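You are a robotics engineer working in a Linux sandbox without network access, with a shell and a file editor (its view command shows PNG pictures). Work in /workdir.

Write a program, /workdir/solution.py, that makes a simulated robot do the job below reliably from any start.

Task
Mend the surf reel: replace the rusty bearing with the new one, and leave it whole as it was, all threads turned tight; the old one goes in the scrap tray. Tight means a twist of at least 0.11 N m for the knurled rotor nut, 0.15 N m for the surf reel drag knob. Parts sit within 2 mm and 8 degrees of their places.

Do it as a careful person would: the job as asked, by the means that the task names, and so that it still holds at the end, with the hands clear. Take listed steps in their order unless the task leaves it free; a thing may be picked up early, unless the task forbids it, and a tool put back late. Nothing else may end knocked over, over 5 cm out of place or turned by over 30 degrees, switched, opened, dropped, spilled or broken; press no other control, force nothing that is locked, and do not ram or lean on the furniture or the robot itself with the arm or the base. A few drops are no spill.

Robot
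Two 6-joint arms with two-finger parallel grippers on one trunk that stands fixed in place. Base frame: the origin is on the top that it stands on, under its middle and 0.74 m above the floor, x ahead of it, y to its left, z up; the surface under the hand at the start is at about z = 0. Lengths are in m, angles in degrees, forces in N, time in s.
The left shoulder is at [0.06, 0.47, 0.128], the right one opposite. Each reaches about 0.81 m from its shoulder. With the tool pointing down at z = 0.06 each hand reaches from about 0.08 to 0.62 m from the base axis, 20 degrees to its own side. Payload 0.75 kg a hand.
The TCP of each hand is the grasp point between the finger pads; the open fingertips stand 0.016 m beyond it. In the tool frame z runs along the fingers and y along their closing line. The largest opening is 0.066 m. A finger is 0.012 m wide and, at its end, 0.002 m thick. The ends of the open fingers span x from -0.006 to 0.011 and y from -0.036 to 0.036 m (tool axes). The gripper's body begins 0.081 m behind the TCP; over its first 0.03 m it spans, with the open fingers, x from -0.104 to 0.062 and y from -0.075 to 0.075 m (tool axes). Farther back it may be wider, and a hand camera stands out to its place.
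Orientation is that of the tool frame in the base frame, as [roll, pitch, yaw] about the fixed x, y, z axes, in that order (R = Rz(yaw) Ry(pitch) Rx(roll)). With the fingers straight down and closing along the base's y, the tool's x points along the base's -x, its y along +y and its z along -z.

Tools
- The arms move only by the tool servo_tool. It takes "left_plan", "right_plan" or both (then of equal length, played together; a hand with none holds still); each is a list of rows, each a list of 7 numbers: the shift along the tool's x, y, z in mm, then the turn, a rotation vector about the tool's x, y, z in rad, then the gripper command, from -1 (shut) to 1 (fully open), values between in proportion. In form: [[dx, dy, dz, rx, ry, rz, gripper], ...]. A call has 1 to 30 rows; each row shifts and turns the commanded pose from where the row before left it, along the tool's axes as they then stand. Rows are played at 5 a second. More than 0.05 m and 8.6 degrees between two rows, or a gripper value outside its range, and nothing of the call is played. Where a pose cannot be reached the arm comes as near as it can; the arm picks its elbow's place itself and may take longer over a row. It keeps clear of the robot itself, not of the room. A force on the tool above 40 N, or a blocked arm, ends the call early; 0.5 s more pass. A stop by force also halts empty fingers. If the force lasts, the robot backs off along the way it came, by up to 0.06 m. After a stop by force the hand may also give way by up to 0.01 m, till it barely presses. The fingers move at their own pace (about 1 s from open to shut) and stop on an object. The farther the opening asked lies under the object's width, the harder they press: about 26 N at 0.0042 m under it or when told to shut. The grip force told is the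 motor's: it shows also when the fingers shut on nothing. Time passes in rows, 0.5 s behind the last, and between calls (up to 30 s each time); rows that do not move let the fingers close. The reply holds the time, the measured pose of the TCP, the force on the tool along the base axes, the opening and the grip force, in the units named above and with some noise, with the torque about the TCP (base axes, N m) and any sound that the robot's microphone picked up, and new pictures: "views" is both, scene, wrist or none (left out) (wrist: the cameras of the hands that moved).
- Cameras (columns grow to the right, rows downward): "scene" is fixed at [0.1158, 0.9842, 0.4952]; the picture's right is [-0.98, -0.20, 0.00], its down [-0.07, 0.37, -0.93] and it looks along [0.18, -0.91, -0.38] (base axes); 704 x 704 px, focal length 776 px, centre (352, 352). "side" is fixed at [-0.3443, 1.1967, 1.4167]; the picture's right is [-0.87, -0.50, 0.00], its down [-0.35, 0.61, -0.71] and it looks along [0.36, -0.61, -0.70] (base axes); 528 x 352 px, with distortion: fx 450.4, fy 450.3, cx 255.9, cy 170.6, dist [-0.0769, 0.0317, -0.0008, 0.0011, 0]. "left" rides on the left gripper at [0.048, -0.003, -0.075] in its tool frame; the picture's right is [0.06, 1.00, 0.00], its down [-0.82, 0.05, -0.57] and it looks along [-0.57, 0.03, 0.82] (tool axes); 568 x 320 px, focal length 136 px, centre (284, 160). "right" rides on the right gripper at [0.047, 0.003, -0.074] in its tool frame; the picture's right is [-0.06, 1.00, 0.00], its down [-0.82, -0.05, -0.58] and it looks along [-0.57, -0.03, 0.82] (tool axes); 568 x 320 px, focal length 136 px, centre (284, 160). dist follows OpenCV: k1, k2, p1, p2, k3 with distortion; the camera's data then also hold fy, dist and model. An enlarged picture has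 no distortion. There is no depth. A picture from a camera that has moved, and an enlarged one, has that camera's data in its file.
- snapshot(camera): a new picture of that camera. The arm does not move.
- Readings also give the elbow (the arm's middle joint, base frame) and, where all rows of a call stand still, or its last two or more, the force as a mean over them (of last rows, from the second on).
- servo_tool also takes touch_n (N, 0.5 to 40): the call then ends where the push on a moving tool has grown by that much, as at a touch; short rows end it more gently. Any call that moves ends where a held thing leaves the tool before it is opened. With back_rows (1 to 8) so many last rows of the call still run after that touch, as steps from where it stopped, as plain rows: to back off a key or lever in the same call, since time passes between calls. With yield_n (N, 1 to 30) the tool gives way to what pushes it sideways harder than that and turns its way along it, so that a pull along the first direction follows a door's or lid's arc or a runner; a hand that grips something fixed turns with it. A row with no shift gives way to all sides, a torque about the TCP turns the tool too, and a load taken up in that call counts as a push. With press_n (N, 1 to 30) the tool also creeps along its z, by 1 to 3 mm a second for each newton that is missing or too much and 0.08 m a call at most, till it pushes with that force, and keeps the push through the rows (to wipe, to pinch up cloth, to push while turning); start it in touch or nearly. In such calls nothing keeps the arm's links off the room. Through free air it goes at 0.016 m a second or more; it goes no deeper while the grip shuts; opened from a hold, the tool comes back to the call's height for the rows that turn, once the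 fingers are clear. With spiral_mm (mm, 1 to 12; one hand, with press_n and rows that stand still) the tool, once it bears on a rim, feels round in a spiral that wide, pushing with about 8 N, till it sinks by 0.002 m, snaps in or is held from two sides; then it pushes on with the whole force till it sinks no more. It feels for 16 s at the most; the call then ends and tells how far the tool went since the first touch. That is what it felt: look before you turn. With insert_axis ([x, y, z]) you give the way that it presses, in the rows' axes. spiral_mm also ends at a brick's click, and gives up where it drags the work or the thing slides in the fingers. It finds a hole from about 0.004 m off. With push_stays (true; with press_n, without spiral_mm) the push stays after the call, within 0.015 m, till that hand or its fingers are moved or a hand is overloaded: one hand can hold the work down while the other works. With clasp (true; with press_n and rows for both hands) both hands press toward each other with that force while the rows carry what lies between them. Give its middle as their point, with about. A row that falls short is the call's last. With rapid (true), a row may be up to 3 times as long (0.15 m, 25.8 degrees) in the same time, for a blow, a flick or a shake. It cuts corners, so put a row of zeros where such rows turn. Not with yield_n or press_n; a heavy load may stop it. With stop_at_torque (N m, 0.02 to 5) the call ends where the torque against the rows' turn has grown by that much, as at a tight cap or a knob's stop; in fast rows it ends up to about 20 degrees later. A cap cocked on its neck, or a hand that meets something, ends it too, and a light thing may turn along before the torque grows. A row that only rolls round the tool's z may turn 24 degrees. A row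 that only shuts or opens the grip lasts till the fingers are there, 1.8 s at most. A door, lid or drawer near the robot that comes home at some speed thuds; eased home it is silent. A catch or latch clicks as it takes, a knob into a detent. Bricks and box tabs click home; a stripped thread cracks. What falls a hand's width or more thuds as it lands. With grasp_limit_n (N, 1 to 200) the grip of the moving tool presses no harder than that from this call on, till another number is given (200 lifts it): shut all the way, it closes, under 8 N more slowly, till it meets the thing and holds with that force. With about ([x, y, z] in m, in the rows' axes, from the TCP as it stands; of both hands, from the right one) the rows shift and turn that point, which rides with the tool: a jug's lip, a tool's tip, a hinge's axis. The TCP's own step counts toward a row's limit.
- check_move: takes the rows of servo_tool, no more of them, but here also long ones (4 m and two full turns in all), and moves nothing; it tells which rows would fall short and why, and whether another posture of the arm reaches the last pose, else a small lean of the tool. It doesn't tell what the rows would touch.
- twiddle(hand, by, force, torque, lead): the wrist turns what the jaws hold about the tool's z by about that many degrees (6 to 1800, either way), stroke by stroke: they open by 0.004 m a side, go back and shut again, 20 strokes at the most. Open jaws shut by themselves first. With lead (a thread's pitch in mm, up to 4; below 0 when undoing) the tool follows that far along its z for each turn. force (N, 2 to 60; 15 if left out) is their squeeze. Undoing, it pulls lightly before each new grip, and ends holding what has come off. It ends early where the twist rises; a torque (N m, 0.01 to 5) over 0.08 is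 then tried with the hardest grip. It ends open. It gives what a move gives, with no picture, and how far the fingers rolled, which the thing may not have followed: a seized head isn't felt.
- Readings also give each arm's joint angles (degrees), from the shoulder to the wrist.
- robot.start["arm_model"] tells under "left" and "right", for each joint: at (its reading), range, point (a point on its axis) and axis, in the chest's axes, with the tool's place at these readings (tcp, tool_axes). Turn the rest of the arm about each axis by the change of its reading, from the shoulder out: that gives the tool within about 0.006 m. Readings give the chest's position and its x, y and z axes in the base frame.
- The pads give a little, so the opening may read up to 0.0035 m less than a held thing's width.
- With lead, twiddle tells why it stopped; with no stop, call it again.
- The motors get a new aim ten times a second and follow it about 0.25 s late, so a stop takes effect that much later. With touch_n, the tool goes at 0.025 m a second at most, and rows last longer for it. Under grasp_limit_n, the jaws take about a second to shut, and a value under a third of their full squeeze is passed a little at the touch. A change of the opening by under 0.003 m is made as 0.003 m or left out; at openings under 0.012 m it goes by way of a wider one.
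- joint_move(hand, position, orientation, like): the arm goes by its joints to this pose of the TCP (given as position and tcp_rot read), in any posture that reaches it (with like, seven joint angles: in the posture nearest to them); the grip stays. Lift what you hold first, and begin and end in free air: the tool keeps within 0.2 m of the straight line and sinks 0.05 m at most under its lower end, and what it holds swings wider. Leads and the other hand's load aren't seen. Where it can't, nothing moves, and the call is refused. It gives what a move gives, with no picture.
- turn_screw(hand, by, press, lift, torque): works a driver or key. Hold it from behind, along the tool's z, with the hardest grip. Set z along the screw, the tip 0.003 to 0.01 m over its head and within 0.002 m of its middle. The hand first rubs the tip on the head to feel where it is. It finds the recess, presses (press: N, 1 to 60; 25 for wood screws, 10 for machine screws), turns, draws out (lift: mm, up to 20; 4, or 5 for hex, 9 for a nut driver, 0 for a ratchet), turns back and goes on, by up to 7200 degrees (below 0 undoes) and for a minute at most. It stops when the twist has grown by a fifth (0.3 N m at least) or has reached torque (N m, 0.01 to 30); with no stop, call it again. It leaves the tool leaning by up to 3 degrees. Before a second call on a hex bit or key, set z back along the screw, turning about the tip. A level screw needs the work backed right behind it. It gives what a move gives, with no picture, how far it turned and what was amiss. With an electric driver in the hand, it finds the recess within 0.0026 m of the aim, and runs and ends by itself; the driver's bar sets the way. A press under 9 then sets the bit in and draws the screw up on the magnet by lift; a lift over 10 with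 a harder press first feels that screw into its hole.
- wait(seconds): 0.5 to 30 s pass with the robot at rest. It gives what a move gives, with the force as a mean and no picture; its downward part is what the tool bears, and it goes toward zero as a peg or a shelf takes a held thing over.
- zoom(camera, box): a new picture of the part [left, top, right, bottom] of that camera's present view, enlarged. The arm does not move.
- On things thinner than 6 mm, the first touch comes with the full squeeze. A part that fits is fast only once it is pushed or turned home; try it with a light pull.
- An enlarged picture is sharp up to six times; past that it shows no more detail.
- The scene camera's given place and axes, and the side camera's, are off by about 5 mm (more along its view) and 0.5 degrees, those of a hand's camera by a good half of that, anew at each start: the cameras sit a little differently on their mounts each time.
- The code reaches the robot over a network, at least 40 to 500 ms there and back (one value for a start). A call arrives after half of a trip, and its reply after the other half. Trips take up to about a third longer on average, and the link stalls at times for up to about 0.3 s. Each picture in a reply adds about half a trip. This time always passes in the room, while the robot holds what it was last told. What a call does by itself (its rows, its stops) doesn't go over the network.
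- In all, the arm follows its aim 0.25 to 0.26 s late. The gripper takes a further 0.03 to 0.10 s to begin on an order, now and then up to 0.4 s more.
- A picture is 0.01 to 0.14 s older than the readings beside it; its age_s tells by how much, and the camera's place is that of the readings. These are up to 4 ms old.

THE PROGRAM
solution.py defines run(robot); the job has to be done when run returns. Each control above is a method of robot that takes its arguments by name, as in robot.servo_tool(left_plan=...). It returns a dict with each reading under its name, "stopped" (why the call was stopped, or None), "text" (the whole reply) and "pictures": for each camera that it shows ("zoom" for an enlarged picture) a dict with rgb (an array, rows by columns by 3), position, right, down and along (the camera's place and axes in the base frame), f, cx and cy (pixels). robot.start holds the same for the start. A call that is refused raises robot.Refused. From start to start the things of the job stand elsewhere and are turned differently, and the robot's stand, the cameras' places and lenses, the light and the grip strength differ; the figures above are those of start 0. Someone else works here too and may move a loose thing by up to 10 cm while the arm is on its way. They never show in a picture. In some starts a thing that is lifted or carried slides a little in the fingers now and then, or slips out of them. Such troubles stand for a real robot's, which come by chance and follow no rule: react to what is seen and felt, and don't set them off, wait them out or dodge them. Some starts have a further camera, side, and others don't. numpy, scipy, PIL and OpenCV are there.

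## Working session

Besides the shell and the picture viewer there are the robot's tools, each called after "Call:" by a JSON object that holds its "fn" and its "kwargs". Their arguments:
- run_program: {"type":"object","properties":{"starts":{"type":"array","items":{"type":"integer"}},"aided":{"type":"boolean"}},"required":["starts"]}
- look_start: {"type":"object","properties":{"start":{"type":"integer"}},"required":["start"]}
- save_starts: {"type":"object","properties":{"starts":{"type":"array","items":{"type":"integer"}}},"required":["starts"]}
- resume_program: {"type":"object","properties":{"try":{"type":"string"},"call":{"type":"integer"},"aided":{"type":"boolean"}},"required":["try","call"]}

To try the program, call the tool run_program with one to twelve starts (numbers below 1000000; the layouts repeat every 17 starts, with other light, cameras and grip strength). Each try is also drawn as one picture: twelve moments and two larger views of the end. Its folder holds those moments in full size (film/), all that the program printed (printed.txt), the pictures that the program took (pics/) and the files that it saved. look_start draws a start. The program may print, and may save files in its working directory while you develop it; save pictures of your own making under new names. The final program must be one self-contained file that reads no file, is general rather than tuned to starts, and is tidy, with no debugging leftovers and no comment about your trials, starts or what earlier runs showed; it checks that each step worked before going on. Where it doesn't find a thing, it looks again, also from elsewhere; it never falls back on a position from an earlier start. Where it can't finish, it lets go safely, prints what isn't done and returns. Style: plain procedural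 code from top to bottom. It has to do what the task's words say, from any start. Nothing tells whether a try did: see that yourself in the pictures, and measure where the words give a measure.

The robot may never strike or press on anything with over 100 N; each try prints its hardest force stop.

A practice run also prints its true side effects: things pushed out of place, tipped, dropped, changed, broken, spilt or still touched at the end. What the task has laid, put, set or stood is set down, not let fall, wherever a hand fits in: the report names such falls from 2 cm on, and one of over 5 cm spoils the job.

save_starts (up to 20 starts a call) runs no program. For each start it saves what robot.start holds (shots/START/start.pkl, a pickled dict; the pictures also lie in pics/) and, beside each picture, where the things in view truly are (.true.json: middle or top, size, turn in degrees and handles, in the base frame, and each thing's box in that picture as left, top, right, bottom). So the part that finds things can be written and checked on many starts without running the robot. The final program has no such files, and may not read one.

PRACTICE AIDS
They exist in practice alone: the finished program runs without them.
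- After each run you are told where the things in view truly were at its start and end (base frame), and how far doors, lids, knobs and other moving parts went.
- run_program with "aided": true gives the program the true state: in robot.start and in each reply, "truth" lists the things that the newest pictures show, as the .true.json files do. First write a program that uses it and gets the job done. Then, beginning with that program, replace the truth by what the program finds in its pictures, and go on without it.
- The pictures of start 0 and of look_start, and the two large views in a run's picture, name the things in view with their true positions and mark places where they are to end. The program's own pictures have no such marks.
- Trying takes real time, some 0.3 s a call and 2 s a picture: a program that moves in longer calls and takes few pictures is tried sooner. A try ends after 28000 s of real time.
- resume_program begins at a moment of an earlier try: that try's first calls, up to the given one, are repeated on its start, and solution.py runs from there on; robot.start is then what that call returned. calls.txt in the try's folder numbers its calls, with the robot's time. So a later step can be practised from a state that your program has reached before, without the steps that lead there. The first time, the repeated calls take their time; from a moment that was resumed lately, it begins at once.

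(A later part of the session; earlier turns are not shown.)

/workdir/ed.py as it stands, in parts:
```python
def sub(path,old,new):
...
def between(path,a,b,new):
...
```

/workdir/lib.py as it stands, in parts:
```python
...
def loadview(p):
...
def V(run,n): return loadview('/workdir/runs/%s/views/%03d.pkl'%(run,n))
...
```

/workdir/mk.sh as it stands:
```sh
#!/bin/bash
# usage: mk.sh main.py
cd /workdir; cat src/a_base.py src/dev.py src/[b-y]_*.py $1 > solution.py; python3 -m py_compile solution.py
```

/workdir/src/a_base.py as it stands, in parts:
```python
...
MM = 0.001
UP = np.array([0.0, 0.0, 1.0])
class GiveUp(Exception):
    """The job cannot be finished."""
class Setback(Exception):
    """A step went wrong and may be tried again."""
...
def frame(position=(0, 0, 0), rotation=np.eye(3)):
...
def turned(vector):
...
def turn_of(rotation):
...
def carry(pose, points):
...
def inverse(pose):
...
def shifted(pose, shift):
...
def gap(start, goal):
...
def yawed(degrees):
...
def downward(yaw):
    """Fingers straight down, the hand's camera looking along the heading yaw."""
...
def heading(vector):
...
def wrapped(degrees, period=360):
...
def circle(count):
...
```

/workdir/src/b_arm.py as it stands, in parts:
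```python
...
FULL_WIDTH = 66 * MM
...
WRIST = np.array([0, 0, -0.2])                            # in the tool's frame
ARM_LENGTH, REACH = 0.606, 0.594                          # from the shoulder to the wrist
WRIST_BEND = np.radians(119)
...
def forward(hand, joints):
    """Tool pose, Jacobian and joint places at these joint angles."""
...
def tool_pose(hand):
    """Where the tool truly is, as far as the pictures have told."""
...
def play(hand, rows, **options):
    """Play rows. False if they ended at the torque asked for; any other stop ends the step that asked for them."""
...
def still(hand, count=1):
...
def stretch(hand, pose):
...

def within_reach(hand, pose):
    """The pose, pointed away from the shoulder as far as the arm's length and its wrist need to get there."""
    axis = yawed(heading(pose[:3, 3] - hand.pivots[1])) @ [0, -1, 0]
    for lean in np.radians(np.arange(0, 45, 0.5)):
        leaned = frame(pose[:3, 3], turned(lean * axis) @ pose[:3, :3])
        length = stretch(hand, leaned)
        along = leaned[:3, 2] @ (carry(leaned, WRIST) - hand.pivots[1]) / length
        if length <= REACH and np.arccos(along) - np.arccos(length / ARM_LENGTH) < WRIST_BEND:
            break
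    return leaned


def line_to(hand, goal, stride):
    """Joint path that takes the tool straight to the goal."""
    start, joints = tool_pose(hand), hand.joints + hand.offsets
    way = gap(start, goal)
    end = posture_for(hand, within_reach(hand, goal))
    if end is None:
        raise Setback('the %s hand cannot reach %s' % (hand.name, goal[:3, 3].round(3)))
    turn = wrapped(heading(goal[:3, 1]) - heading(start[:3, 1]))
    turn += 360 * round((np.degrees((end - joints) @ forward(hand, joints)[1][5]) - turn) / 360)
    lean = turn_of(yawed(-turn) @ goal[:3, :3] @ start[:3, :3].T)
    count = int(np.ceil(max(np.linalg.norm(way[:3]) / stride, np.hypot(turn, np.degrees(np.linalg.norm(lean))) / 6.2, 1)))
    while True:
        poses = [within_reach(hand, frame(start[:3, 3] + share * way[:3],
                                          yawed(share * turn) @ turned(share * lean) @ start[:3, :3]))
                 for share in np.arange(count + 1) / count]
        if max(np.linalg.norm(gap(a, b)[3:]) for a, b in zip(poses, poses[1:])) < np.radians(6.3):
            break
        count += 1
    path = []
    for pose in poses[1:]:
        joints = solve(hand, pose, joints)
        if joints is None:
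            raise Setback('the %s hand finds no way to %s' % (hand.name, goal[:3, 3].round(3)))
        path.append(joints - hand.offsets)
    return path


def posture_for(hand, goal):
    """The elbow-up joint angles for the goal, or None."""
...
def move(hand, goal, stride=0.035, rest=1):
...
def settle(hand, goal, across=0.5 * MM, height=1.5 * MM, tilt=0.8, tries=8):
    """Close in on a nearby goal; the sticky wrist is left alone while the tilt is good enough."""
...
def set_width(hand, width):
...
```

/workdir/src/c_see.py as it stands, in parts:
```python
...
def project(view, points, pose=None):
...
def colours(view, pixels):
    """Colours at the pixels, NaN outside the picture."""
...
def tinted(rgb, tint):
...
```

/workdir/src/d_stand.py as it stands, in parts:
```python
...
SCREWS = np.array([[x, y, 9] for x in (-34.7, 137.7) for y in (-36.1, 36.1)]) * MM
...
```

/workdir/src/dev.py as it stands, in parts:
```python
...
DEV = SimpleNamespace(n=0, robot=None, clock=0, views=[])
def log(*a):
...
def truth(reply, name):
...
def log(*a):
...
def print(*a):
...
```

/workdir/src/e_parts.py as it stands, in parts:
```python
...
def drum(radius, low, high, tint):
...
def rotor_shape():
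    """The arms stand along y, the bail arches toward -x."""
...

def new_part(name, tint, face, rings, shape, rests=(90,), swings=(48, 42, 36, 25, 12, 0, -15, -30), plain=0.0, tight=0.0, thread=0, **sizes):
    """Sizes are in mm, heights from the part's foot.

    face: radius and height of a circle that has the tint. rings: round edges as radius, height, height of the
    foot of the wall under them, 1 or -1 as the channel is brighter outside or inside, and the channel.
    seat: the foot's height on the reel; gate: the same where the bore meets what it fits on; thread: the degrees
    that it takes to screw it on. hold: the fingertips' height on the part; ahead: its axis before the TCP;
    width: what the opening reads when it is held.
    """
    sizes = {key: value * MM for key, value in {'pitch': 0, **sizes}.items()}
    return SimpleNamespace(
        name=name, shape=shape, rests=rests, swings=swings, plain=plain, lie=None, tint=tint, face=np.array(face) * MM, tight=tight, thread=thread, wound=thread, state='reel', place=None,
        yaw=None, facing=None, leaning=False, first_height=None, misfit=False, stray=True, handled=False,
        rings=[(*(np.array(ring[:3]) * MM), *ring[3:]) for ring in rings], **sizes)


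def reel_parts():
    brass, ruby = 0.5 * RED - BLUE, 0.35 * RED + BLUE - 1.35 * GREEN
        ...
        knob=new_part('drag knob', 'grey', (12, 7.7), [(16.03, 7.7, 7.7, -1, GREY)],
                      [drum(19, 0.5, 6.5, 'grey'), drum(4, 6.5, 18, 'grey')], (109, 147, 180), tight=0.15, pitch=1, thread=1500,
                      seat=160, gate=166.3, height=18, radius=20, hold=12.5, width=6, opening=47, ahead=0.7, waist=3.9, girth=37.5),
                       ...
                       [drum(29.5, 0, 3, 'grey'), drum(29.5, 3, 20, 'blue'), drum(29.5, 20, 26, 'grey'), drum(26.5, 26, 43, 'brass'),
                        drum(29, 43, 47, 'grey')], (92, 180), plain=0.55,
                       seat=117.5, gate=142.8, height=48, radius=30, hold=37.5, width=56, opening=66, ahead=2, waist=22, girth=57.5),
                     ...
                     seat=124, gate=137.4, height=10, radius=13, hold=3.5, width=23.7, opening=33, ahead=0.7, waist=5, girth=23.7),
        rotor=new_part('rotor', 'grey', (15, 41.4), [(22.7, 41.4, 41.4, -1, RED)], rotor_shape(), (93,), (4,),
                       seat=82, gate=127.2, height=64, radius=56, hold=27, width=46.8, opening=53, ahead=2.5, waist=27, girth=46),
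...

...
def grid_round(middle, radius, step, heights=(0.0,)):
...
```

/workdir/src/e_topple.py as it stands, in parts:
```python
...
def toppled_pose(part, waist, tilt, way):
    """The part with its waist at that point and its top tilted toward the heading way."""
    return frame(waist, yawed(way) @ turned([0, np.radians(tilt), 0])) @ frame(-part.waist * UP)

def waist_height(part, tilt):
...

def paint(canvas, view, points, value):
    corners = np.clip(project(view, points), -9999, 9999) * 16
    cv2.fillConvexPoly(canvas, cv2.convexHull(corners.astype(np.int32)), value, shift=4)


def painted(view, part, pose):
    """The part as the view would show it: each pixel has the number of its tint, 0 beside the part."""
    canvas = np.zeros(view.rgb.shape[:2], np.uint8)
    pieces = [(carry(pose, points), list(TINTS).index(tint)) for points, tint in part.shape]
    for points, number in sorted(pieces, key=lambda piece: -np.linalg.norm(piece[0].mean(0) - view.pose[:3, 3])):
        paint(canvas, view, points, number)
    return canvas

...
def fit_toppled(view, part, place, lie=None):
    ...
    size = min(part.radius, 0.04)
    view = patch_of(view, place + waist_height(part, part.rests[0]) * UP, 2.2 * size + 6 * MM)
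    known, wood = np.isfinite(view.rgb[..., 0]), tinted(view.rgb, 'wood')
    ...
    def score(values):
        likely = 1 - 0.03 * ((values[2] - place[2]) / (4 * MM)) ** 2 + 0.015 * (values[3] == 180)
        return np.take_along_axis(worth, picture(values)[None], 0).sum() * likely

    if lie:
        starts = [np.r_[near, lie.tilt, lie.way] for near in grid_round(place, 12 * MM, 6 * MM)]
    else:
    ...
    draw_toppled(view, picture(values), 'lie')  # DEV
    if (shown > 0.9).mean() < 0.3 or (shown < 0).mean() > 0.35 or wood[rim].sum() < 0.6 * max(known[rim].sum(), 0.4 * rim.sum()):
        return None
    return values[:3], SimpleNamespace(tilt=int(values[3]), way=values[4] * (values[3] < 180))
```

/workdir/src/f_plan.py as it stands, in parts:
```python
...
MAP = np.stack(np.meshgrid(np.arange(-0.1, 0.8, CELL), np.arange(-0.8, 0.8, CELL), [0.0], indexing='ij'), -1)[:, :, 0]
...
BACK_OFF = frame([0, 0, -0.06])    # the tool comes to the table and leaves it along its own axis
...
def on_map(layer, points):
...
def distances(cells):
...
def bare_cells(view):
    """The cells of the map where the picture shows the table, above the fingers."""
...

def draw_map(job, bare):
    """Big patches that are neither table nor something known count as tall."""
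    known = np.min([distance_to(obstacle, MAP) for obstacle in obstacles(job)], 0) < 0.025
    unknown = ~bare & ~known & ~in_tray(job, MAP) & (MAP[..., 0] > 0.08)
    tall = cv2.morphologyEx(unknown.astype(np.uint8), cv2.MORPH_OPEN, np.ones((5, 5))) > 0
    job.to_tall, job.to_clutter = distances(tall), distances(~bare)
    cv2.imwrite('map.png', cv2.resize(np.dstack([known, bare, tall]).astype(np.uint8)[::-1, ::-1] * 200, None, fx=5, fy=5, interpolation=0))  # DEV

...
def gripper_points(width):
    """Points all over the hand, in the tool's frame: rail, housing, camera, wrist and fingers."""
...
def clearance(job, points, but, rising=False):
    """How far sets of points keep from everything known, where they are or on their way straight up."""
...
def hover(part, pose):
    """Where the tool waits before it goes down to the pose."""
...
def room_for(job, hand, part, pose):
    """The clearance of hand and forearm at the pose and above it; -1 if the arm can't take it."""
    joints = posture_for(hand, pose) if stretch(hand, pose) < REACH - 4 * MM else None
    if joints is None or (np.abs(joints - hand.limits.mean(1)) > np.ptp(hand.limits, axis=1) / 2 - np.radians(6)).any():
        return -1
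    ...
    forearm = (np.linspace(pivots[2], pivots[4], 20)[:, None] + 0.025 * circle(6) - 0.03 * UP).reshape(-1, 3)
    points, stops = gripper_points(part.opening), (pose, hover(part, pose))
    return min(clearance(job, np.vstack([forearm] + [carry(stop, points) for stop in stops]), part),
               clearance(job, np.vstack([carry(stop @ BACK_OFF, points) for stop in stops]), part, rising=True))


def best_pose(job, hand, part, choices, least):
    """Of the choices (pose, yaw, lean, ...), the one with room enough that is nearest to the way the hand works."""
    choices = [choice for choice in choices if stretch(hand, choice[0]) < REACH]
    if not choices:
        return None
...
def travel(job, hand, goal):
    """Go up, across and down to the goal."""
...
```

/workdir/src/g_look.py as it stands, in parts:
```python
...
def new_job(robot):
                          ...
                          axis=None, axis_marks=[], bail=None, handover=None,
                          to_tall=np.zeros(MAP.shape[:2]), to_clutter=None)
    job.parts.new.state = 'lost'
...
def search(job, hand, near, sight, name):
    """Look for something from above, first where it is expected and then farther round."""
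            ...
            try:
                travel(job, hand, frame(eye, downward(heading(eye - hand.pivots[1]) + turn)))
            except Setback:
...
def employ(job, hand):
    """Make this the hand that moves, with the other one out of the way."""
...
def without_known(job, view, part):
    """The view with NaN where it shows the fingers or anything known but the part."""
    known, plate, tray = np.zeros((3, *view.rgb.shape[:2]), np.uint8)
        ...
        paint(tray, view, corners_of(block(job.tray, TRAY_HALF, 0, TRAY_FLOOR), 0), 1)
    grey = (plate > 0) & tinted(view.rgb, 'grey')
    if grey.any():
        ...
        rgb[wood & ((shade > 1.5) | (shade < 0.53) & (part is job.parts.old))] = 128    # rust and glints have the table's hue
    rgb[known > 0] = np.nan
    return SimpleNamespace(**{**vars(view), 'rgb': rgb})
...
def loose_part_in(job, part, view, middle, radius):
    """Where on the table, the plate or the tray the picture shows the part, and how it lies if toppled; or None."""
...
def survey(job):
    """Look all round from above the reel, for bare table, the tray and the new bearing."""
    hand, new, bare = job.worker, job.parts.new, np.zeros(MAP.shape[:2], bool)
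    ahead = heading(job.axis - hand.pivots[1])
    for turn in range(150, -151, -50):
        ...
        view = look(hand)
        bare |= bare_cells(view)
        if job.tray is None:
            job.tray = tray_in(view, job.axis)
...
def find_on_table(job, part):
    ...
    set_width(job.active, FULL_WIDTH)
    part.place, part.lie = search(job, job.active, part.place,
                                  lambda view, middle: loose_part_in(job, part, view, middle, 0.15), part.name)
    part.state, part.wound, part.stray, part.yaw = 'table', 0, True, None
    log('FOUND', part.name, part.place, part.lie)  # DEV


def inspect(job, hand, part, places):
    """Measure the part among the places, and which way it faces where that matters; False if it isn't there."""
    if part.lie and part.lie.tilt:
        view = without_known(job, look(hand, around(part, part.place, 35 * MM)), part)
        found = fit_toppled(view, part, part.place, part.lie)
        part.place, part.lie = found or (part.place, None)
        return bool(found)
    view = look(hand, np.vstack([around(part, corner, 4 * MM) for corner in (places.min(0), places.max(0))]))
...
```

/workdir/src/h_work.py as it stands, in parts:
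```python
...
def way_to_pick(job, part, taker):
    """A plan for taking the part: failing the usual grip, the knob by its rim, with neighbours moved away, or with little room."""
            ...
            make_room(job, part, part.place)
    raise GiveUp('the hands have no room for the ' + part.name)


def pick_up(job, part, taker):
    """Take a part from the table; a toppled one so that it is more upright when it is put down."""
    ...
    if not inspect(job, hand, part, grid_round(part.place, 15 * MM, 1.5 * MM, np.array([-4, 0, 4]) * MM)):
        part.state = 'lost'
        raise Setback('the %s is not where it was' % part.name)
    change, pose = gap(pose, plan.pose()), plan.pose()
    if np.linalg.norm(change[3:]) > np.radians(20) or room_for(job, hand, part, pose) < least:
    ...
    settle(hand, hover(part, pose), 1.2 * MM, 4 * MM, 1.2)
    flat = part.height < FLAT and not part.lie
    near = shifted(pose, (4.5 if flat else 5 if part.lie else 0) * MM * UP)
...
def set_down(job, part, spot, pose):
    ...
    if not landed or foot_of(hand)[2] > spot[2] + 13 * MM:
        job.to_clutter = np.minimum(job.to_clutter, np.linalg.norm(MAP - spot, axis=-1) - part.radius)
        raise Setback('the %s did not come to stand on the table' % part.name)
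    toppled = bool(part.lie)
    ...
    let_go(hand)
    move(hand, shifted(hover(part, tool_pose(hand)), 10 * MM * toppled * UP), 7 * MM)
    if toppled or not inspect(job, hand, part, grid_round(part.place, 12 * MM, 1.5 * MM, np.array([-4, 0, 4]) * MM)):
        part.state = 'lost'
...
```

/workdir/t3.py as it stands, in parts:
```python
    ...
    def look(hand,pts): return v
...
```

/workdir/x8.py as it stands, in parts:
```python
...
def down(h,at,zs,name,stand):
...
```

```bash
cd /workdir && cat > fp.py <<'E'
import sys,glob,re
out=[]
for run in sys.argv[1:]:
    L=[l for l in open('runs/%s/log.txt'%run) if l.startswith(('toppled','FOUND'))]
    k=0
    for a,b in zip(L,L[1:]+['']):
        if a.startswith('toppled'):
            k+=1
            if b.startswith('FOUND') and 'namespace' in b: out+=glob.glob('runs/%s/fits/*_lie%d.jpg'%(run,k))
print(' '.join(out))
E
python3 mont.py m.png 6 210 $(python3 fp.py 042_start16 | cut -d' ' -f1-6) $(python3 fp.py 042_start6 | cut -d' ' -f1-3,11-13) $(python3 fp.py 042_start3) $(python3 fp.py 042_start1 | cut -d' ' -f1-2)
```

```text
(no output)
```

View /workdir/m.png

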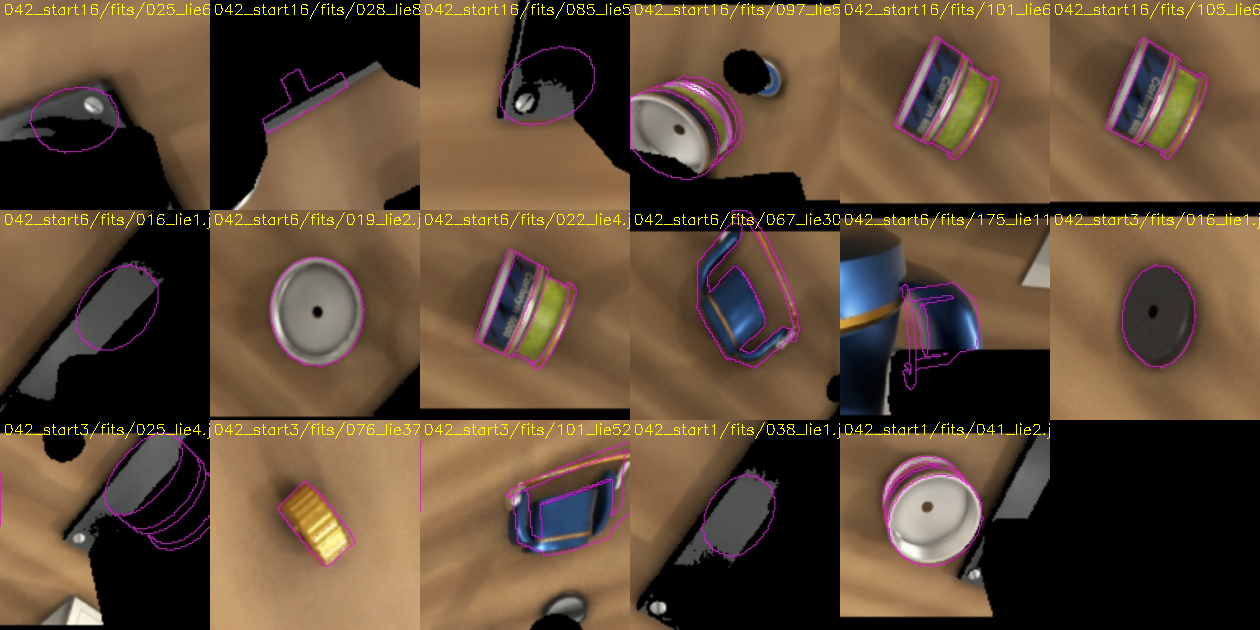

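```bash
cd /workdir && cat > t.py <<'E'
exec(open('fake.py').read())
import re
for run in ('042_start16','042_start6','042_start3','042_start1','042_start12','042_start7','040_start0','040_start8','040_start10','040_start5'):
    L=open('runs/%s/log.txt'%run).read()
    m=re.search(r'stand \[ *(\S+) +(\S+) +\S+ *\] (\S+)',L); stand=frame([float(m[1]),float(m[2]),0],yawed(float(m[3])))
    pts=np.array([[x,y,7.1] for x in range(-30,135,5) for y in (-38,-30,30,38)])*MM
    sh=[]
    for f in sorted(glob.glob('runs/%s/views/*.pkl'%run))[6:90:2]:
        v=loadview(f); w=tinted(v.rgb,'wood')
        if w.mean()<.2 or v.tool[2,3]<.22: continue
        c=colours(v,project(v,carry(stand,pts))); c=c[tinted(c,'grey')]
        if len(c): sh+=list(c[:,1]/np.median(v.rgb[w][:,1]))
    print(run,np.percentile(sh,[5,15,25,50,75,90,97]).round(2))
for run,ns in (('042_start12',(31,32,33,34,39,40,47)),('042_start3',(16,)),('042_start6',(19,))):
    for n in ns:
        v=V(run,n); w=tinted(v.rgb,'wood'); c=v.rgb[140:180,264:304].reshape(-1,3); c=c[tinted(c,'grey')]
        if len(c): print(run,n,(np.percentile(c[:,1],[10,50,90])/np.median(v.rgb[w][:,1])).round(2),np.median(np.log((c+8)/(c[:,1:2]+8)),0).round(2))
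v=V('042_start6',16); w=tinted(v.rgb,'wood'); c=v.rgb[140:180,264:304].reshape(-1,3); c=c[tinted(c,'grey')];print('plate',(np.percentile(c[:,1],[10,50,90])/np.median(v.rgb[w][:,1])).round(2),np.median(np.log((c+8)/(c[:,1:2]+8)),0).round(2))
E
python3 t.py
```

```text
042_start16 [0.32 0.51 0.6  0.67 0.74 1.01 1.55]
042_start6 [0.27 0.46 0.55 0.69 0.85 1.05 1.2 ]
042_start3 [0.35 0.49 0.56 0.67 0.75 0.98 1.42]
042_start1 [0.35 0.5  0.56 0.64 0.75 1.04 1.47]
042_start12 [0.41 0.54 0.61 0.71 0.83 1.13 1.54]
042_start7 [0.45 0.53 0.59 0.67 0.76 1.25 1.53]
040_start0 [0.42 0.53 0.59 0.66 0.75 1.36 1.86]
040_start8 [0.28 0.48 0.58 0.66 0.76 1.25 1.72]
040_start10 [0.37 0.57 0.62 0.73 0.84 1.06 1.51]
040_start5 [0.41 0.5  0.57 0.65 0.75 1.26 1.59]
042_start12 31 [0.22 0.47 0.48] [ 0.05  0.   -0.05]
042_start12 32 [0.48 0.49 0.5 ] [ 0.05  0.   -0.05]
042_start12 34 [0.51 0.52 0.53] [ 0.05  0.   -0.05]
042_start12 39 [0.29 0.46 0.47] [ 0.05  0.   -0.05]
042_start12 40 [0.21 0.49 0.5 ] [ 0.05  0.   -0.06]
042_start12 47 [1.49 1.63 1.68] [ 0.03  0.   -0.06]
042_start3 16 [0.4  0.41 0.43] [ 0.05  0.   -0.05]
042_start6 19 [0.89 1.41 1.57] [ 0.03  0.   -0.07]
plate [0.43 0.8  0.83] [-0.01  0.   -0.02]
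```

```bash
cd /workdir && cat > e.py <<'E'
from ed import *
between('b_arm.py','def within_reach','def line_to','''def at_ease(hand, pose):
    """Whether the arm takes the pose neither stretched out, nor folded over its shoulder, nor with its wrist at the stop."""
    arm, outward = carry(pose, WRIST) - hand.pivots[1], yawed(heading(pose[:3, 3] - hand.pivots[1]))[:, 0]
    length = np.linalg.norm(arm)
    if length > REACH or arm @ outward < 0.13:
        return False
    forearm = turned(np.arccos(length / ARM_LENGTH) * yawed(heading(arm))[:, 1]) @ arm / length
    return forearm @ pose[:3, 2] > np.cos(WRIST_BEND)


def within_reach(hand, pose):
    """The pose, pointed from or toward the shoulder as far as the arm needs to get there."""
    axis = -yawed(heading(pose[:3, 3] - hand.pivots[1]))[:, 1]
    leaned = (frame(pose[:3, 3], turned(np.radians(lean) * axis) @ pose[:3, :3]) for lean in sorted(np.arange(-60, 80, 0.5), key=abs))
    return next((choice for choice in leaned if at_ease(hand, choice)), pose)


''')
sub('f_plan.py',"""    joints = posture_for(hand, pose) if stretch(hand, pose) < REACH - 4 * MM else None
""","""    joints = posture_for(hand, pose) if stretch(hand, pose) < REACH - 4 * MM and at_ease(hand, pose) else None
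""")
sub('f_plan.py',"""    choices = [choice for choice in choices if stretch(hand, choice[0]) < REACH]
""","""    choices = [choice for choice in choices if at_ease(hand, choice[0])]
""")
sub('f_plan.py',"""    points, stops = gripper_points(part.opening), (pose, hover(part, pose))
    return min(clearance(job, np.vstack([forearm] + [carry(stop, points) for stop in stops]), part),
               clearance(job, np.vstack([carry(stop @ BACK_OFF, points) for stop in stops]), part, rising=True))
""","""    points, stops = gripper_points(part.opening), (pose, hover(part, pose))
    entries = [within_reach(hand, stop @ BACK_OFF) for stop in stops]
    return min(clearance(job, np.vstack([forearm] + [carry(stop, points) for stop in stops]), part),
               clearance(job, np.vstack([carry(entry, points) for entry in entries]), part, rising=True))
""")
# knob wing
sub('e_parts.py',"rests=(90,), swings","rests=((90, 0),), swings")
sub('e_parts.py',"rests=rests,","rests=dict(rests),")
sub('e_parts.py',"drum(4, 6.5, 18, 'grey')], (109, 147, 180),","drum([3.3, 15, 0], 6.5, 18, 'grey')], {109: 90, 147: 0, 180: 0},")
sub('e_parts.py',"(92, 180), plain","{92: 0, 180: 0}, plain")
sub('e_parts.py',"rotor_shape(), (93,), (4,),","rotor_shape(), {93: 0}, (4,),")
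sub('e_topple.py',"""turned([0, np.radians(tilt), 0])) @ frame(-part.waist * UP)""","""turned([0, np.radians(tilt), 0])) @ frame(-part.waist * UP, yawed(part.rests.get(tilt, 0)))""")
sub('e_topple.py',"waist_height(part, part.rests[0])","waist_height(part, min(part.rests))")
between('e_topple.py','def paint(','def painted','''def paint(canvas, view, points, value):
    """Fill the outline of the points' hull, as far as it lies before the camera."""
    depths = carry(inverse(view.pose), points)[:, 2] - 0.01
    before, behind = points[depths > 0], points[depths <= 0]
    if len(before):
        shares = depths[depths > 0, None] / (depths[depths > 0, None] - depths[depths <= 0])
        cuts = (before[:, None] + shares[..., None] * (behind - before[:, None])).reshape(-1, 3)
        corners = np.clip(project(view, np.r_[before, cuts]), -99999, 99999) * 16
        cv2.fillConvexPoly(canvas, cv2.convexHull(corners.astype(np.int32)), value, shift=4)


''')
sub('e_topple.py',"""        likely = 1 - 0.03 * ((values[2] - place[2]) / (4 * MM)) ** 2 + 0.015 * (values[3] == 180)
""","""        likely = 1 - 0.03 * ((values[2] - place[2]) / (4 * MM)) ** 2 + 0.015 * (values[3] == 180)
        likely -= 0.02 * (wrapped(values[4] - lie.way) / 30) ** 2 if lie else 0
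""")
sub('e_topple.py',"for near in grid_round(place, 12 * MM, 6 * MM)]","for near in grid_round(place, 24 * MM, 8 * MM)]")
sub('e_topple.py',"2.2 * size + 6 * MM)","2.2 * size + (20 if lie else 8) * MM)")
between('e_topple.py',"    if (shown > 0.9).mean() < 0.3","    return values[:3], Simple",'''    if (shown > 0.9).mean() < 0.35 or (shown < 0).mean() > 0.35 or known[inside > 0].mean() < (0.5 if lie else 0.75):
        return None
    if wood[rim].sum() < 0.6 * max(known[rim].sum(), 0.4 * rim.sum()):
        return None
''')
between('g_look.py',"    grey = (plate > 0)","    rgb[known > 0]",'''    for screw in carry(job.stand, SCREWS):
        paint(known, view, screw + 7 * MM * circle(8), 1)
    rgb, wood = view.rgb.copy(), tinted(view.rgb, 'wood')
    if wood.any():
        table = np.median(rgb[wood], 0)
        shade = rgb[..., 1] / table[1]
        rgb[wood & ((shade > 1.5) | (shade < 0.53) & (part is job.parts.old))] = 128    # rust and glints have the table's hue
        rgb[(plate > 0) & tinted(view.rgb, 'grey') & (shade > 0.53) & (shade < 0.95)] = table
        rgb[(tray > 0) & tinted(view.rgb, 'red') & (part.tint != 'red')] = table
''')
sub('g_look.py','"""The view with NaN where it shows the fingers or anything known but the part."""','"""The view with plate and tray in the table\'s colour, and NaN on the fingers and anything known but the part."""')
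# map grows with every look; searches start from another side each time
sub('g_look.py',"to_tall=np.zeros(MAP.shape[:2]), to_clutter=None)","bare=np.zeros(MAP.shape[:2], bool), to_tall=np.zeros(MAP.shape[:2]), to_clutter=None, search_turn=0)")
sub('g_look.py',"""    hand, new, bare = job.worker, job.parts.new, np.zeros(MAP.shape[:2], bool)
""","""    hand, new = job.worker, job.parts.new
""")
sub('g_look.py',"        bare |= bare_cells(view)\n","        job.bare |= bare_cells(view)\n")
s=open('src/g_look.py').read().replace('draw_map(job, bare)','draw_map(job)'); open('src/g_look.py','w').write(s)
sub('f_plan.py',"def draw_map(job, bare):","def draw_map(job):")
sub('f_plan.py',"unknown = ~bare &","unknown = ~job.bare &")
sub('f_plan.py',"distances(~bare)","distances(~job.bare)")
sub('f_plan.py',"np.dstack([known, bare, tall])","np.dstack([known, job.bare, tall])")
sub('g_look.py',"downward(heading(eye - hand.pivots[1]) + turn)))","downward(heading(eye - hand.pivots[1]) + turn + job.search_turn)))")
sub('g_look.py',"""    part.place, part.lie = search(job, job.active, part.place,
                                  lambda view, middle: loose_part_in(job, part, view, middle, 0.15), part.name)
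    part.state, part.wound, part.stray, part.yaw = 'table', 0, True, None
""","""    part.place, part.lie = search(job, job.active, part.place,
                                  lambda view, middle: loose_part_in(job, part, view, middle, 0.15), part.name)
    part.state, part.wound, part.stray, part.yaw = 'table', 0, True, None
    job.search_turn = wrapped(job.search_turn + 30, 90)
    if on_map(job.to_tall, part.place) < 0.15:
        for turn in (-120, 0, 120):
            move(job.active, frame(tool_pose(job.active)[:3, 3], downward(heading(part.place - job.active.pivots[1]) + turn)))
            job.bare |= bare_cells(look(job.active))
        draw_map(job)
""")
sub('h_work.py',"        job.to_clutter = np.minimum(job.to_clutter, np.linalg.norm(MAP - spot, axis=-1) - part.radius)\n","        job.bare &= np.linalg.norm(MAP - spot, axis=-1) > part.radius\n        job.to_clutter = distances(~job.bare)\n")
between('h_work.py','def pick_up','    flat = part.height','''def hover_over(job, part, taker):
    """Bring a hand over the part, see it from there and give the plan for taking it."""
    for _ in range(4):
        plan = way_to_pick(job, part, taker)
        hand, pose = plan.hand, plan.pose()
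        least = min(room_for(job, hand, part, pose), 6 * MM) - 3 * MM
        log('PICK', part.name, hand.name, part.place, round(heading(pose[:3, 1]) - 90), np.degrees(pose[:2, 2]).round(), room_for(job, hand, part, pose), part.lie)  # DEV
        employ(job, hand)
        set_width(hand, part.opening)
        travel(job, hand, hover(part, pose))
        settle(hand, hover(part, pose), 2 * MM, 3 * MM, 1.2)
        if not any(inspect(job, hand, part, grid_round(part.place, radius * MM, 1.5 * MM, np.array([-4, 0, 4]) * MM)) for radius in (15, 30)):
            part.state = 'lost'
            raise Setback('the %s is not where it was' % part.name)
        change, pose = gap(pose, plan.pose()), plan.pose()
        if np.linalg.norm(change[3:]) < np.radians(20) and room_for(job, hand, part, pose) >= least:
            settle(hand, hover(part, pose), 1.2 * MM, 4 * MM, 1.2)
            return plan
    raise Setback('no grip on the %s is found' % part.name)


def pick_up(job, part, taker):
    """Take a part from the table; a toppled one so that it is more upright when it is put down."""
    plan = hover_over(job, part, taker)
    hand, pose = plan.hand, plan.pose()
''')
sub('g_look.py',"        part.place, part.lie = found or (part.place, None)\n","        part.place, part.lie = found or (part.place, part.lie)\n")
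sub('h_work.py',"""    move(hand, shifted(hover(part, tool_pose(hand)), 10 * MM * toppled * UP), 7 * MM)
""","""    move(hand, tool_pose(hand) @ frame([0, 0, -0.075]) if toppled else hover(part, tool_pose(hand)), 7 * MM)
""")
sub('h_work.py',"""    raise GiveUp('the hands have no room for the ' + part.name)
""","""    part.state = 'lost'
    raise Setback('the hands have no room for the ' + part.name)
""")
E
python3 e.py && ./mk.sh y.py && python3 t5.py && cat t3.py
```

```text
3 spool 180 0 right [ 0.1   0.58 -0.81] -> tilt 88 low 0.4 [ 0.38 -0.33  0.  ] 0.2
3 spool 92 40 right [-0.71 -0.06 -0.7 ] -> tilt 0 low 0.0 [ 0.38 -0.33  0.  ] 0.1
3 spool 92 200 right [ 0.45  0.69 -0.56] -> tilt 6 low 0.0 [ 0.38 -0.33  0.  ] 0.2
3 knob 147 100 right [-0.2   0.26 -0.94] -> tilt 106 low 0.2 [ 0.38 -0.32  0.  ] 0.5
3 knob 0 0 right [ 0.07  0.2  -0.98] -> tilt 0 low 0.0 [ 0.38 -0.32  0.  ] 0.2
3 knob 109 10 right [-0.68  0.04 -0.73] -> tilt 17 low 0.1 [ 0.38 -0.32  0.  ] 0.1
3 nut 90 30 right [-0.52  0.06 -0.85] -> tilt 15 low 0.0 [ 0.39 -0.31  0.  ] 0.1
3 washer 90 120 None
3 rotor 93 30 right [-0.06 -0.03 -1.  ] -> tilt 28 low -0.0 [ 0.32 -0.36  0.  ] 0.1
3 rotor 93 250 right [ 0.02  0.07 -1.  ] -> tilt 28 low -0.0 [ 0.32 -0.36  0.  ] 0.1
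0 spool 180 0 right [-0.58  0.1  -0.81] -> tilt 88 low 0.4 [ 0.37 -0.19  0.  ] 0.4
0 spool 92 40 right [-0.71 -0.06 -0.7 ] -> tilt 0 low -0.0 [ 0.37 -0.19  0.  ] 0.3
0 spool 92 200 right [ 0.36  0.7  -0.62] -> tilt nan low -0.0 [ 0.37 -0.19  0.  ] 0.3
0 knob 147 100 right [-0.09 -0.01 -1.  ] -> tilt 103 low 0.3 [ 0.37 -0.19  0.  ] 0.7
0 knob 0 0 right [ 0.  0. -1.] -> tilt 0 low 0.0 [ 0.37 -0.19  0.  ] 0.3
0 knob 109 10 right [-0.68  0.04 -0.73] -> tilt 17 low 0.1 [ 0.37 -0.19  0.  ] 0.2
0 nut 90 30 right [-0.52  0.06 -0.85] -> tilt 15 low 0.0 [ 0.35 -0.2   0.  ] 0.2
0 washer 90 120 right [-0.13  0.22 -0.97] -> tilt 66 low -0.0 [ 0.35 -0.2   0.  ] 0.4
0 rotor 93 30 right [-0.06 -0.03 -1.  ] -> tilt 28 low 0.0 [ 0.4  -0.19  0.  ] 0.1
0 rotor 93 250 right [ 0.02  0.07 -1.  ] -> tilt 28 low 0.0 [ 0.4  -0.19  0.  ] 0.1
exec(open('fake.py').read())
import time
D=pickle.load(open('drops.pkl','rb'))
ims=[]; S={}
for r,n,t,ns in sorted(D,key=lambda d:(d[1],d[2]['tilt'])):
    k=int(r[9:])%17; job=fake(k); part=[p for p in vars(job.parts).values() if p.name==n][0]
    L=[l for l in open('runs/%s/log.txt'%r) if l.startswith('stand [')][-1].replace('[',' ').replace(']',' ').split()
    job.stand=frame([float(L[1]),float(L[2]),0],yawed(float(L[4]))); job.axis=job.stand[:3,3]
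    for p in list(vars(job.parts).values())[:6]:
        p.state='gone'; p.handled=True
        if p is part: break
    for p in vars(job.parts).values():
        if p.state=='reel': p.place=job.axis+p.seat*UP
    v=V(r,ns[0]); c=np.array(t['centre'])*[1,1,0]; job.active.width=v.width
    def look(hand,pts): return v
    def draw(*a): pass
    msgs=[]
    def log(*a): msgs.append(' '.join(map(str,a)))
    t0=time.time()
    f=loose_part_in(job,part,v,c+[.04,.03,0],.15)
    print(r[4:],n,t['tilt'],'->',f and (((f[0]-c)/MM).round(0),f[1] and (f[1].tilt,round(f[1].way))), '%.1fs'%(time.time()-t0), [m[m.index('match'):][:21] for m in msgs if 'match' in m])
    if (not f or np.linalg.norm((f[0]-c)[:2])>.015 or r[4:] in ('start20','start23') and n=='spool'): ims.append(bgr(without_known(job,v,part).rgb)); cv2.putText(ims[-1],r[4:]+n,(2,12),0,.5,(255,255,255))
while len(ims)%3: ims.append(ims[0]*0)
cv2.imwrite('m.png',np.vstack([np.hstack(ims[i:i+3]) for i in range(0,len(ims),3)]))/workdir/t5.py:12: RuntimeWarning: invalid value encountered in arccos
  print(k,name,tilt,way,hand.name,pose[:3,2].round(2),'-> tilt %.0f'%np.degrees(np.arccos(Q[2,2])),'low %.1f'%(min(carry(Q,pts)[:,2].min() for pts,_ in p.shape)/MM),f and f[0],'%.1f'%(time.time()-t0))
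```

```bash
cd /workdir && python3 t3.py 2>&1 | cut -c1-110 | awk '{printf "%s | ", $0; if (NR%2==0) print ""}'; echo; for d in runs/039_* runs/040_*; do f=$d/log.txt; [ -f $f ] || continue; ax=$(grep -m1 "^stand \[" $f | cut -c7-24); grep "held thing left\|slipped out" -B0 $f | grep STOPPED | sed "s/tilt.*w 0/ w 0/" | cut -c9-70 | sed "s|^|$d $ax |"; done
```

```text
start1 drag knob 0 -> None 0.6s [] | start12 drag knob 0 -> (array([-1.,  1., -0.]), None) 0.0s [] | 
start18 drag knob 0 -> (array([ 1., -2.,  0.]), None) 0.0s [] | start20 drag knob 0 -> (array([  5., -11.,  -1.]), None) 0.0s [] | 
start23 drag knob 109 -> (array([-6., -4., -1.]), (109, 69)) 0.4s [] | start11 drag knob 147 -> (array([-4.,  3.,  0.]), (147, 8)) 0.4s [] | 
start4 drag knob 147 -> (array([-1.,  1., -1.]), (147, 210)) 0.3s [] | start6 drag knob 147 -> (array([-1.,  1., -0.]), (147, 234)) 0.4s [] | 
start21 drag knob 180 -> (array([-6., -2., -2.]), (180, 0)) 0.4s [] | start3 drag knob 180 -> (array([  6., -10.,   0.]), (180, 0)) 0.4s [] | 
start11 rotor 0 -> (array([14.,  3.,  1.]), None) 0.0s [] | start12 rotor 0 -> (array([13., -2., -0.]), None) 0.0s [] | 
start20 rotor 0 -> (array([ 3., 11., -2.]), None) 0.0s [] | start23 rotor 0 -> (array([14.,  3., -0.]), None) 0.0s [] | 
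start1 rotor 93 -> (array([-18.,  99.,   0.]), None) 0.0s [] | start3 rotor 93 -> (array([ 9.,  2., -3.]), (93, 193)) 1.0s [] | 
start4 rotor 93 -> (array([ 0.,  6., -1.]), (93, 281)) 0.9s [] | start6 rotor 93 -> (array([-1.,  6., -3.]), (93, 259)) 0.8s [] | 
start3 rotor nut 0 -> (array([ 3., -9., -0.]), None) 0.0s [] | start6 rotor nut 0 -> (array([-1., -0.,  0.]), None) 0.0s [] | 
start11 rotor nut 90 -> (array([-0.,  0., -1.]), (90, 4)) 0.4s [] | start23 rotor nut 90 -> None 0.5s [] | 
start1 rotor nut 180 -> (array([ 1., -3., -0.]), None) 0.0s [] | start12 rotor nut 180 -> (array([-1., -1.,  0.]), None) 0.0s [] | 
start20 rotor nut 180 -> (array([ 1., -8.,  0.]), None) 0.0s [] | start21 rotor nut 180 -> (array([-6., -1.,  0.]), None) 0.0s [] | 
start4 rotor nut 180 -> (array([-4., -2.,  0.]), None) 0.0s [] | start1 rusty bearing 0 -> None 0.7s [] | 
start12 rusty bearing 0 -> (array([-1., -2.,  0.]), (90, -15)) 0.2s [] | start20 rusty bearing 0 -> (array([-0., -4.,  0.]), (90, 0)) 0.2s [] | 
start21 rusty bearing 0 -> (array([-6.,  1., -1.]), None) 0.0s [] | start23 rusty bearing 0 -> None 0.2s [] | 
start4 rusty bearing 180 -> (array([-4., -2.,  1.]), (90, 4)) 0.2s [] | start6 rusty bearing 180 -> (array([-3., -1.,  1.]), (90, 30)) 0.2s [] | 
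start11 shim washer 0 -> (array([-0.,  1., -0.]), None) 0.0s [] | start23 shim washer 0 -> (array([-1., -1., -1.]), None) 0.0s [] | 
start3 shim washer 0 -> (array([ 4., -7., -1.]), None) 0.0s [] | start6 shim washer 0 -> (array([-3., -1., -0.]), None) 0.0s [] | 
start4 shim washer 90 -> (array([-4., -1.,  0.]), (90, 122)) 0.7s [] | start1 shim washer 153 -> (array([ 1., -1., -0.]), None) 0.0s [] | 
start20 shim washer 180 -> (array([ 3., -9., -1.]), None) 0.0s [] | start21 spool 92 -> (array([-7.,  1., -2.]), (92, -36)) 0.5s [] | 
start4 spool 92 -> (array([-5.,  1., -2.]), (92, 294)) 0.4s [] | start20 spool 166 -> (array([  7., -12.,   2.]), (180, 0)) 0.5s [] | 
start23 spool 169 -> (array([ 4., -2.,  0.]), (180, 0)) 0.5s [] | start1 spool 180 -> (array([2., 1., 0.]), (180, 0)) 0.4s [] | 
start11 spool 180 -> (array([ 5., -4.,  0.]), (180, 0)) 0.5s [] | start12 spool 180 -> (array([0., 1., 0.]), (180, 0)) 0.4s [] | 
start18 spool 180 -> (array([ 2., -1.,  1.]), (180, 0)) 0.5s [] | start3 spool 180 -> (array([ 3.,  5., -1.]), (180, 0)) 0.5s [] | 
start6 spool 180 -> (array([-3., -1.,  1.]), (180, 0)) 0.5s [] | 
runs/039_start1 [ 0.2913 -0.182    t 241.4 p [ 329.6 -302.3  248.6]  w 0.0174 0.1 stopped in row 
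runs/039_start5 [0.2403 0.0234 0.  t 308.7 p [148.5 183.7 251. ]  w 0.0 24.1 stopped in row 7 (le
runs/040_start0 [0.2447 0.0226 0.  t 336.9 p [323.4 189.6  99.8]  w 0.0 20.6 stopped in row 11 (l
runs/040_start10 [ 0.1931 -0.0798   t 441.8 p [ 420.1 -210.3  116.6]  w 0.0 25.6 stopped in row 6 
runs/040_start14 [0.1817 0.0142 0.  t 1249.2 p [ 248.7 -279.4  245. ]  w 0.0 25.3 stopped in row 7
runs/040_start8 [ 0.1893 -0.083    t 400.9 p [ 221.5 -252.5  252.6]  w 0.0 26.1 stopped in row 25
runs/040_start8 [ 0.1893 -0.083    t 437.4 p [ 430.2 -278.4   64.9]  w 0.005 0.0 stopped in row 5
runs/040_start8 [ 0.1893 -0.083    t 1277.6 p [ 316.3 -170.1  226.6]  w 0.0 22.5 stopped in row 6
```

```bash
cd /workdir
cat > y2.py <<'E'
_command = command
DEV.slips, DEV.rng = 0, None
NAMES = {'drag knob': 'surf reel drag knob', 'spool': 'surf reel spool', 'shim washer': 'red shim washer', 'rotor nut': 'knurled rotor nut', 'rotor': 'reel rotor'}
def command(hand, aims, rest=1, wiggle=0):
    if DEV.rng is None:
        DEV.rng = np.random.default_rng(int(abs(hand.robot.start['pictures']['scene']['position'][0]) * 1e6))
    part = hand.load
    if part and part.state == 'held' and len(aims) >= 4 and not wiggle and DEV.slips < 4 and tool_pose(hand)[2, 3] > .06 and DEV.rng.random() < 0.09:
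        DEV.slips += 1
        k = DEV.rng.integers(1, len(aims) - 1)
        rows = []
        for i, aim in enumerate(aims[:k + 3]):
            step = inverse(forward(hand, hand.sent)[0]) @ forward(hand, aim)[0]
            rows.append([*step[:3, 3] / MM, *turn_of(step[:3, :3]), hand.grip if i < k else min(1, 2 * (hand.span + .007) / FULL_WIDTH - 1)])
            hand.sent = aim
        hand.load = None
        try:
            play(hand, rows + [[0] * 6 + [rows[-1][6]]] * 4)
            play(hand, still(hand, 6))
        finally:
            hand.load = part
        name = NAMES.get(part.name, part.name)
        t = truth(hand.robot.snapshot(camera=hand.name), name) or truth(hand.robot.snapshot(camera='scene'), name)
        log('DROP', part.name, (tool_pose(hand)[:3, 3] / MM).round(), t and (t['centre'], t['tilt']))
        return play(hand, still(hand))
    _command(hand, aims, rest, wiggle)
E
./mk.sh y2.py
```

```text
(no output)
```

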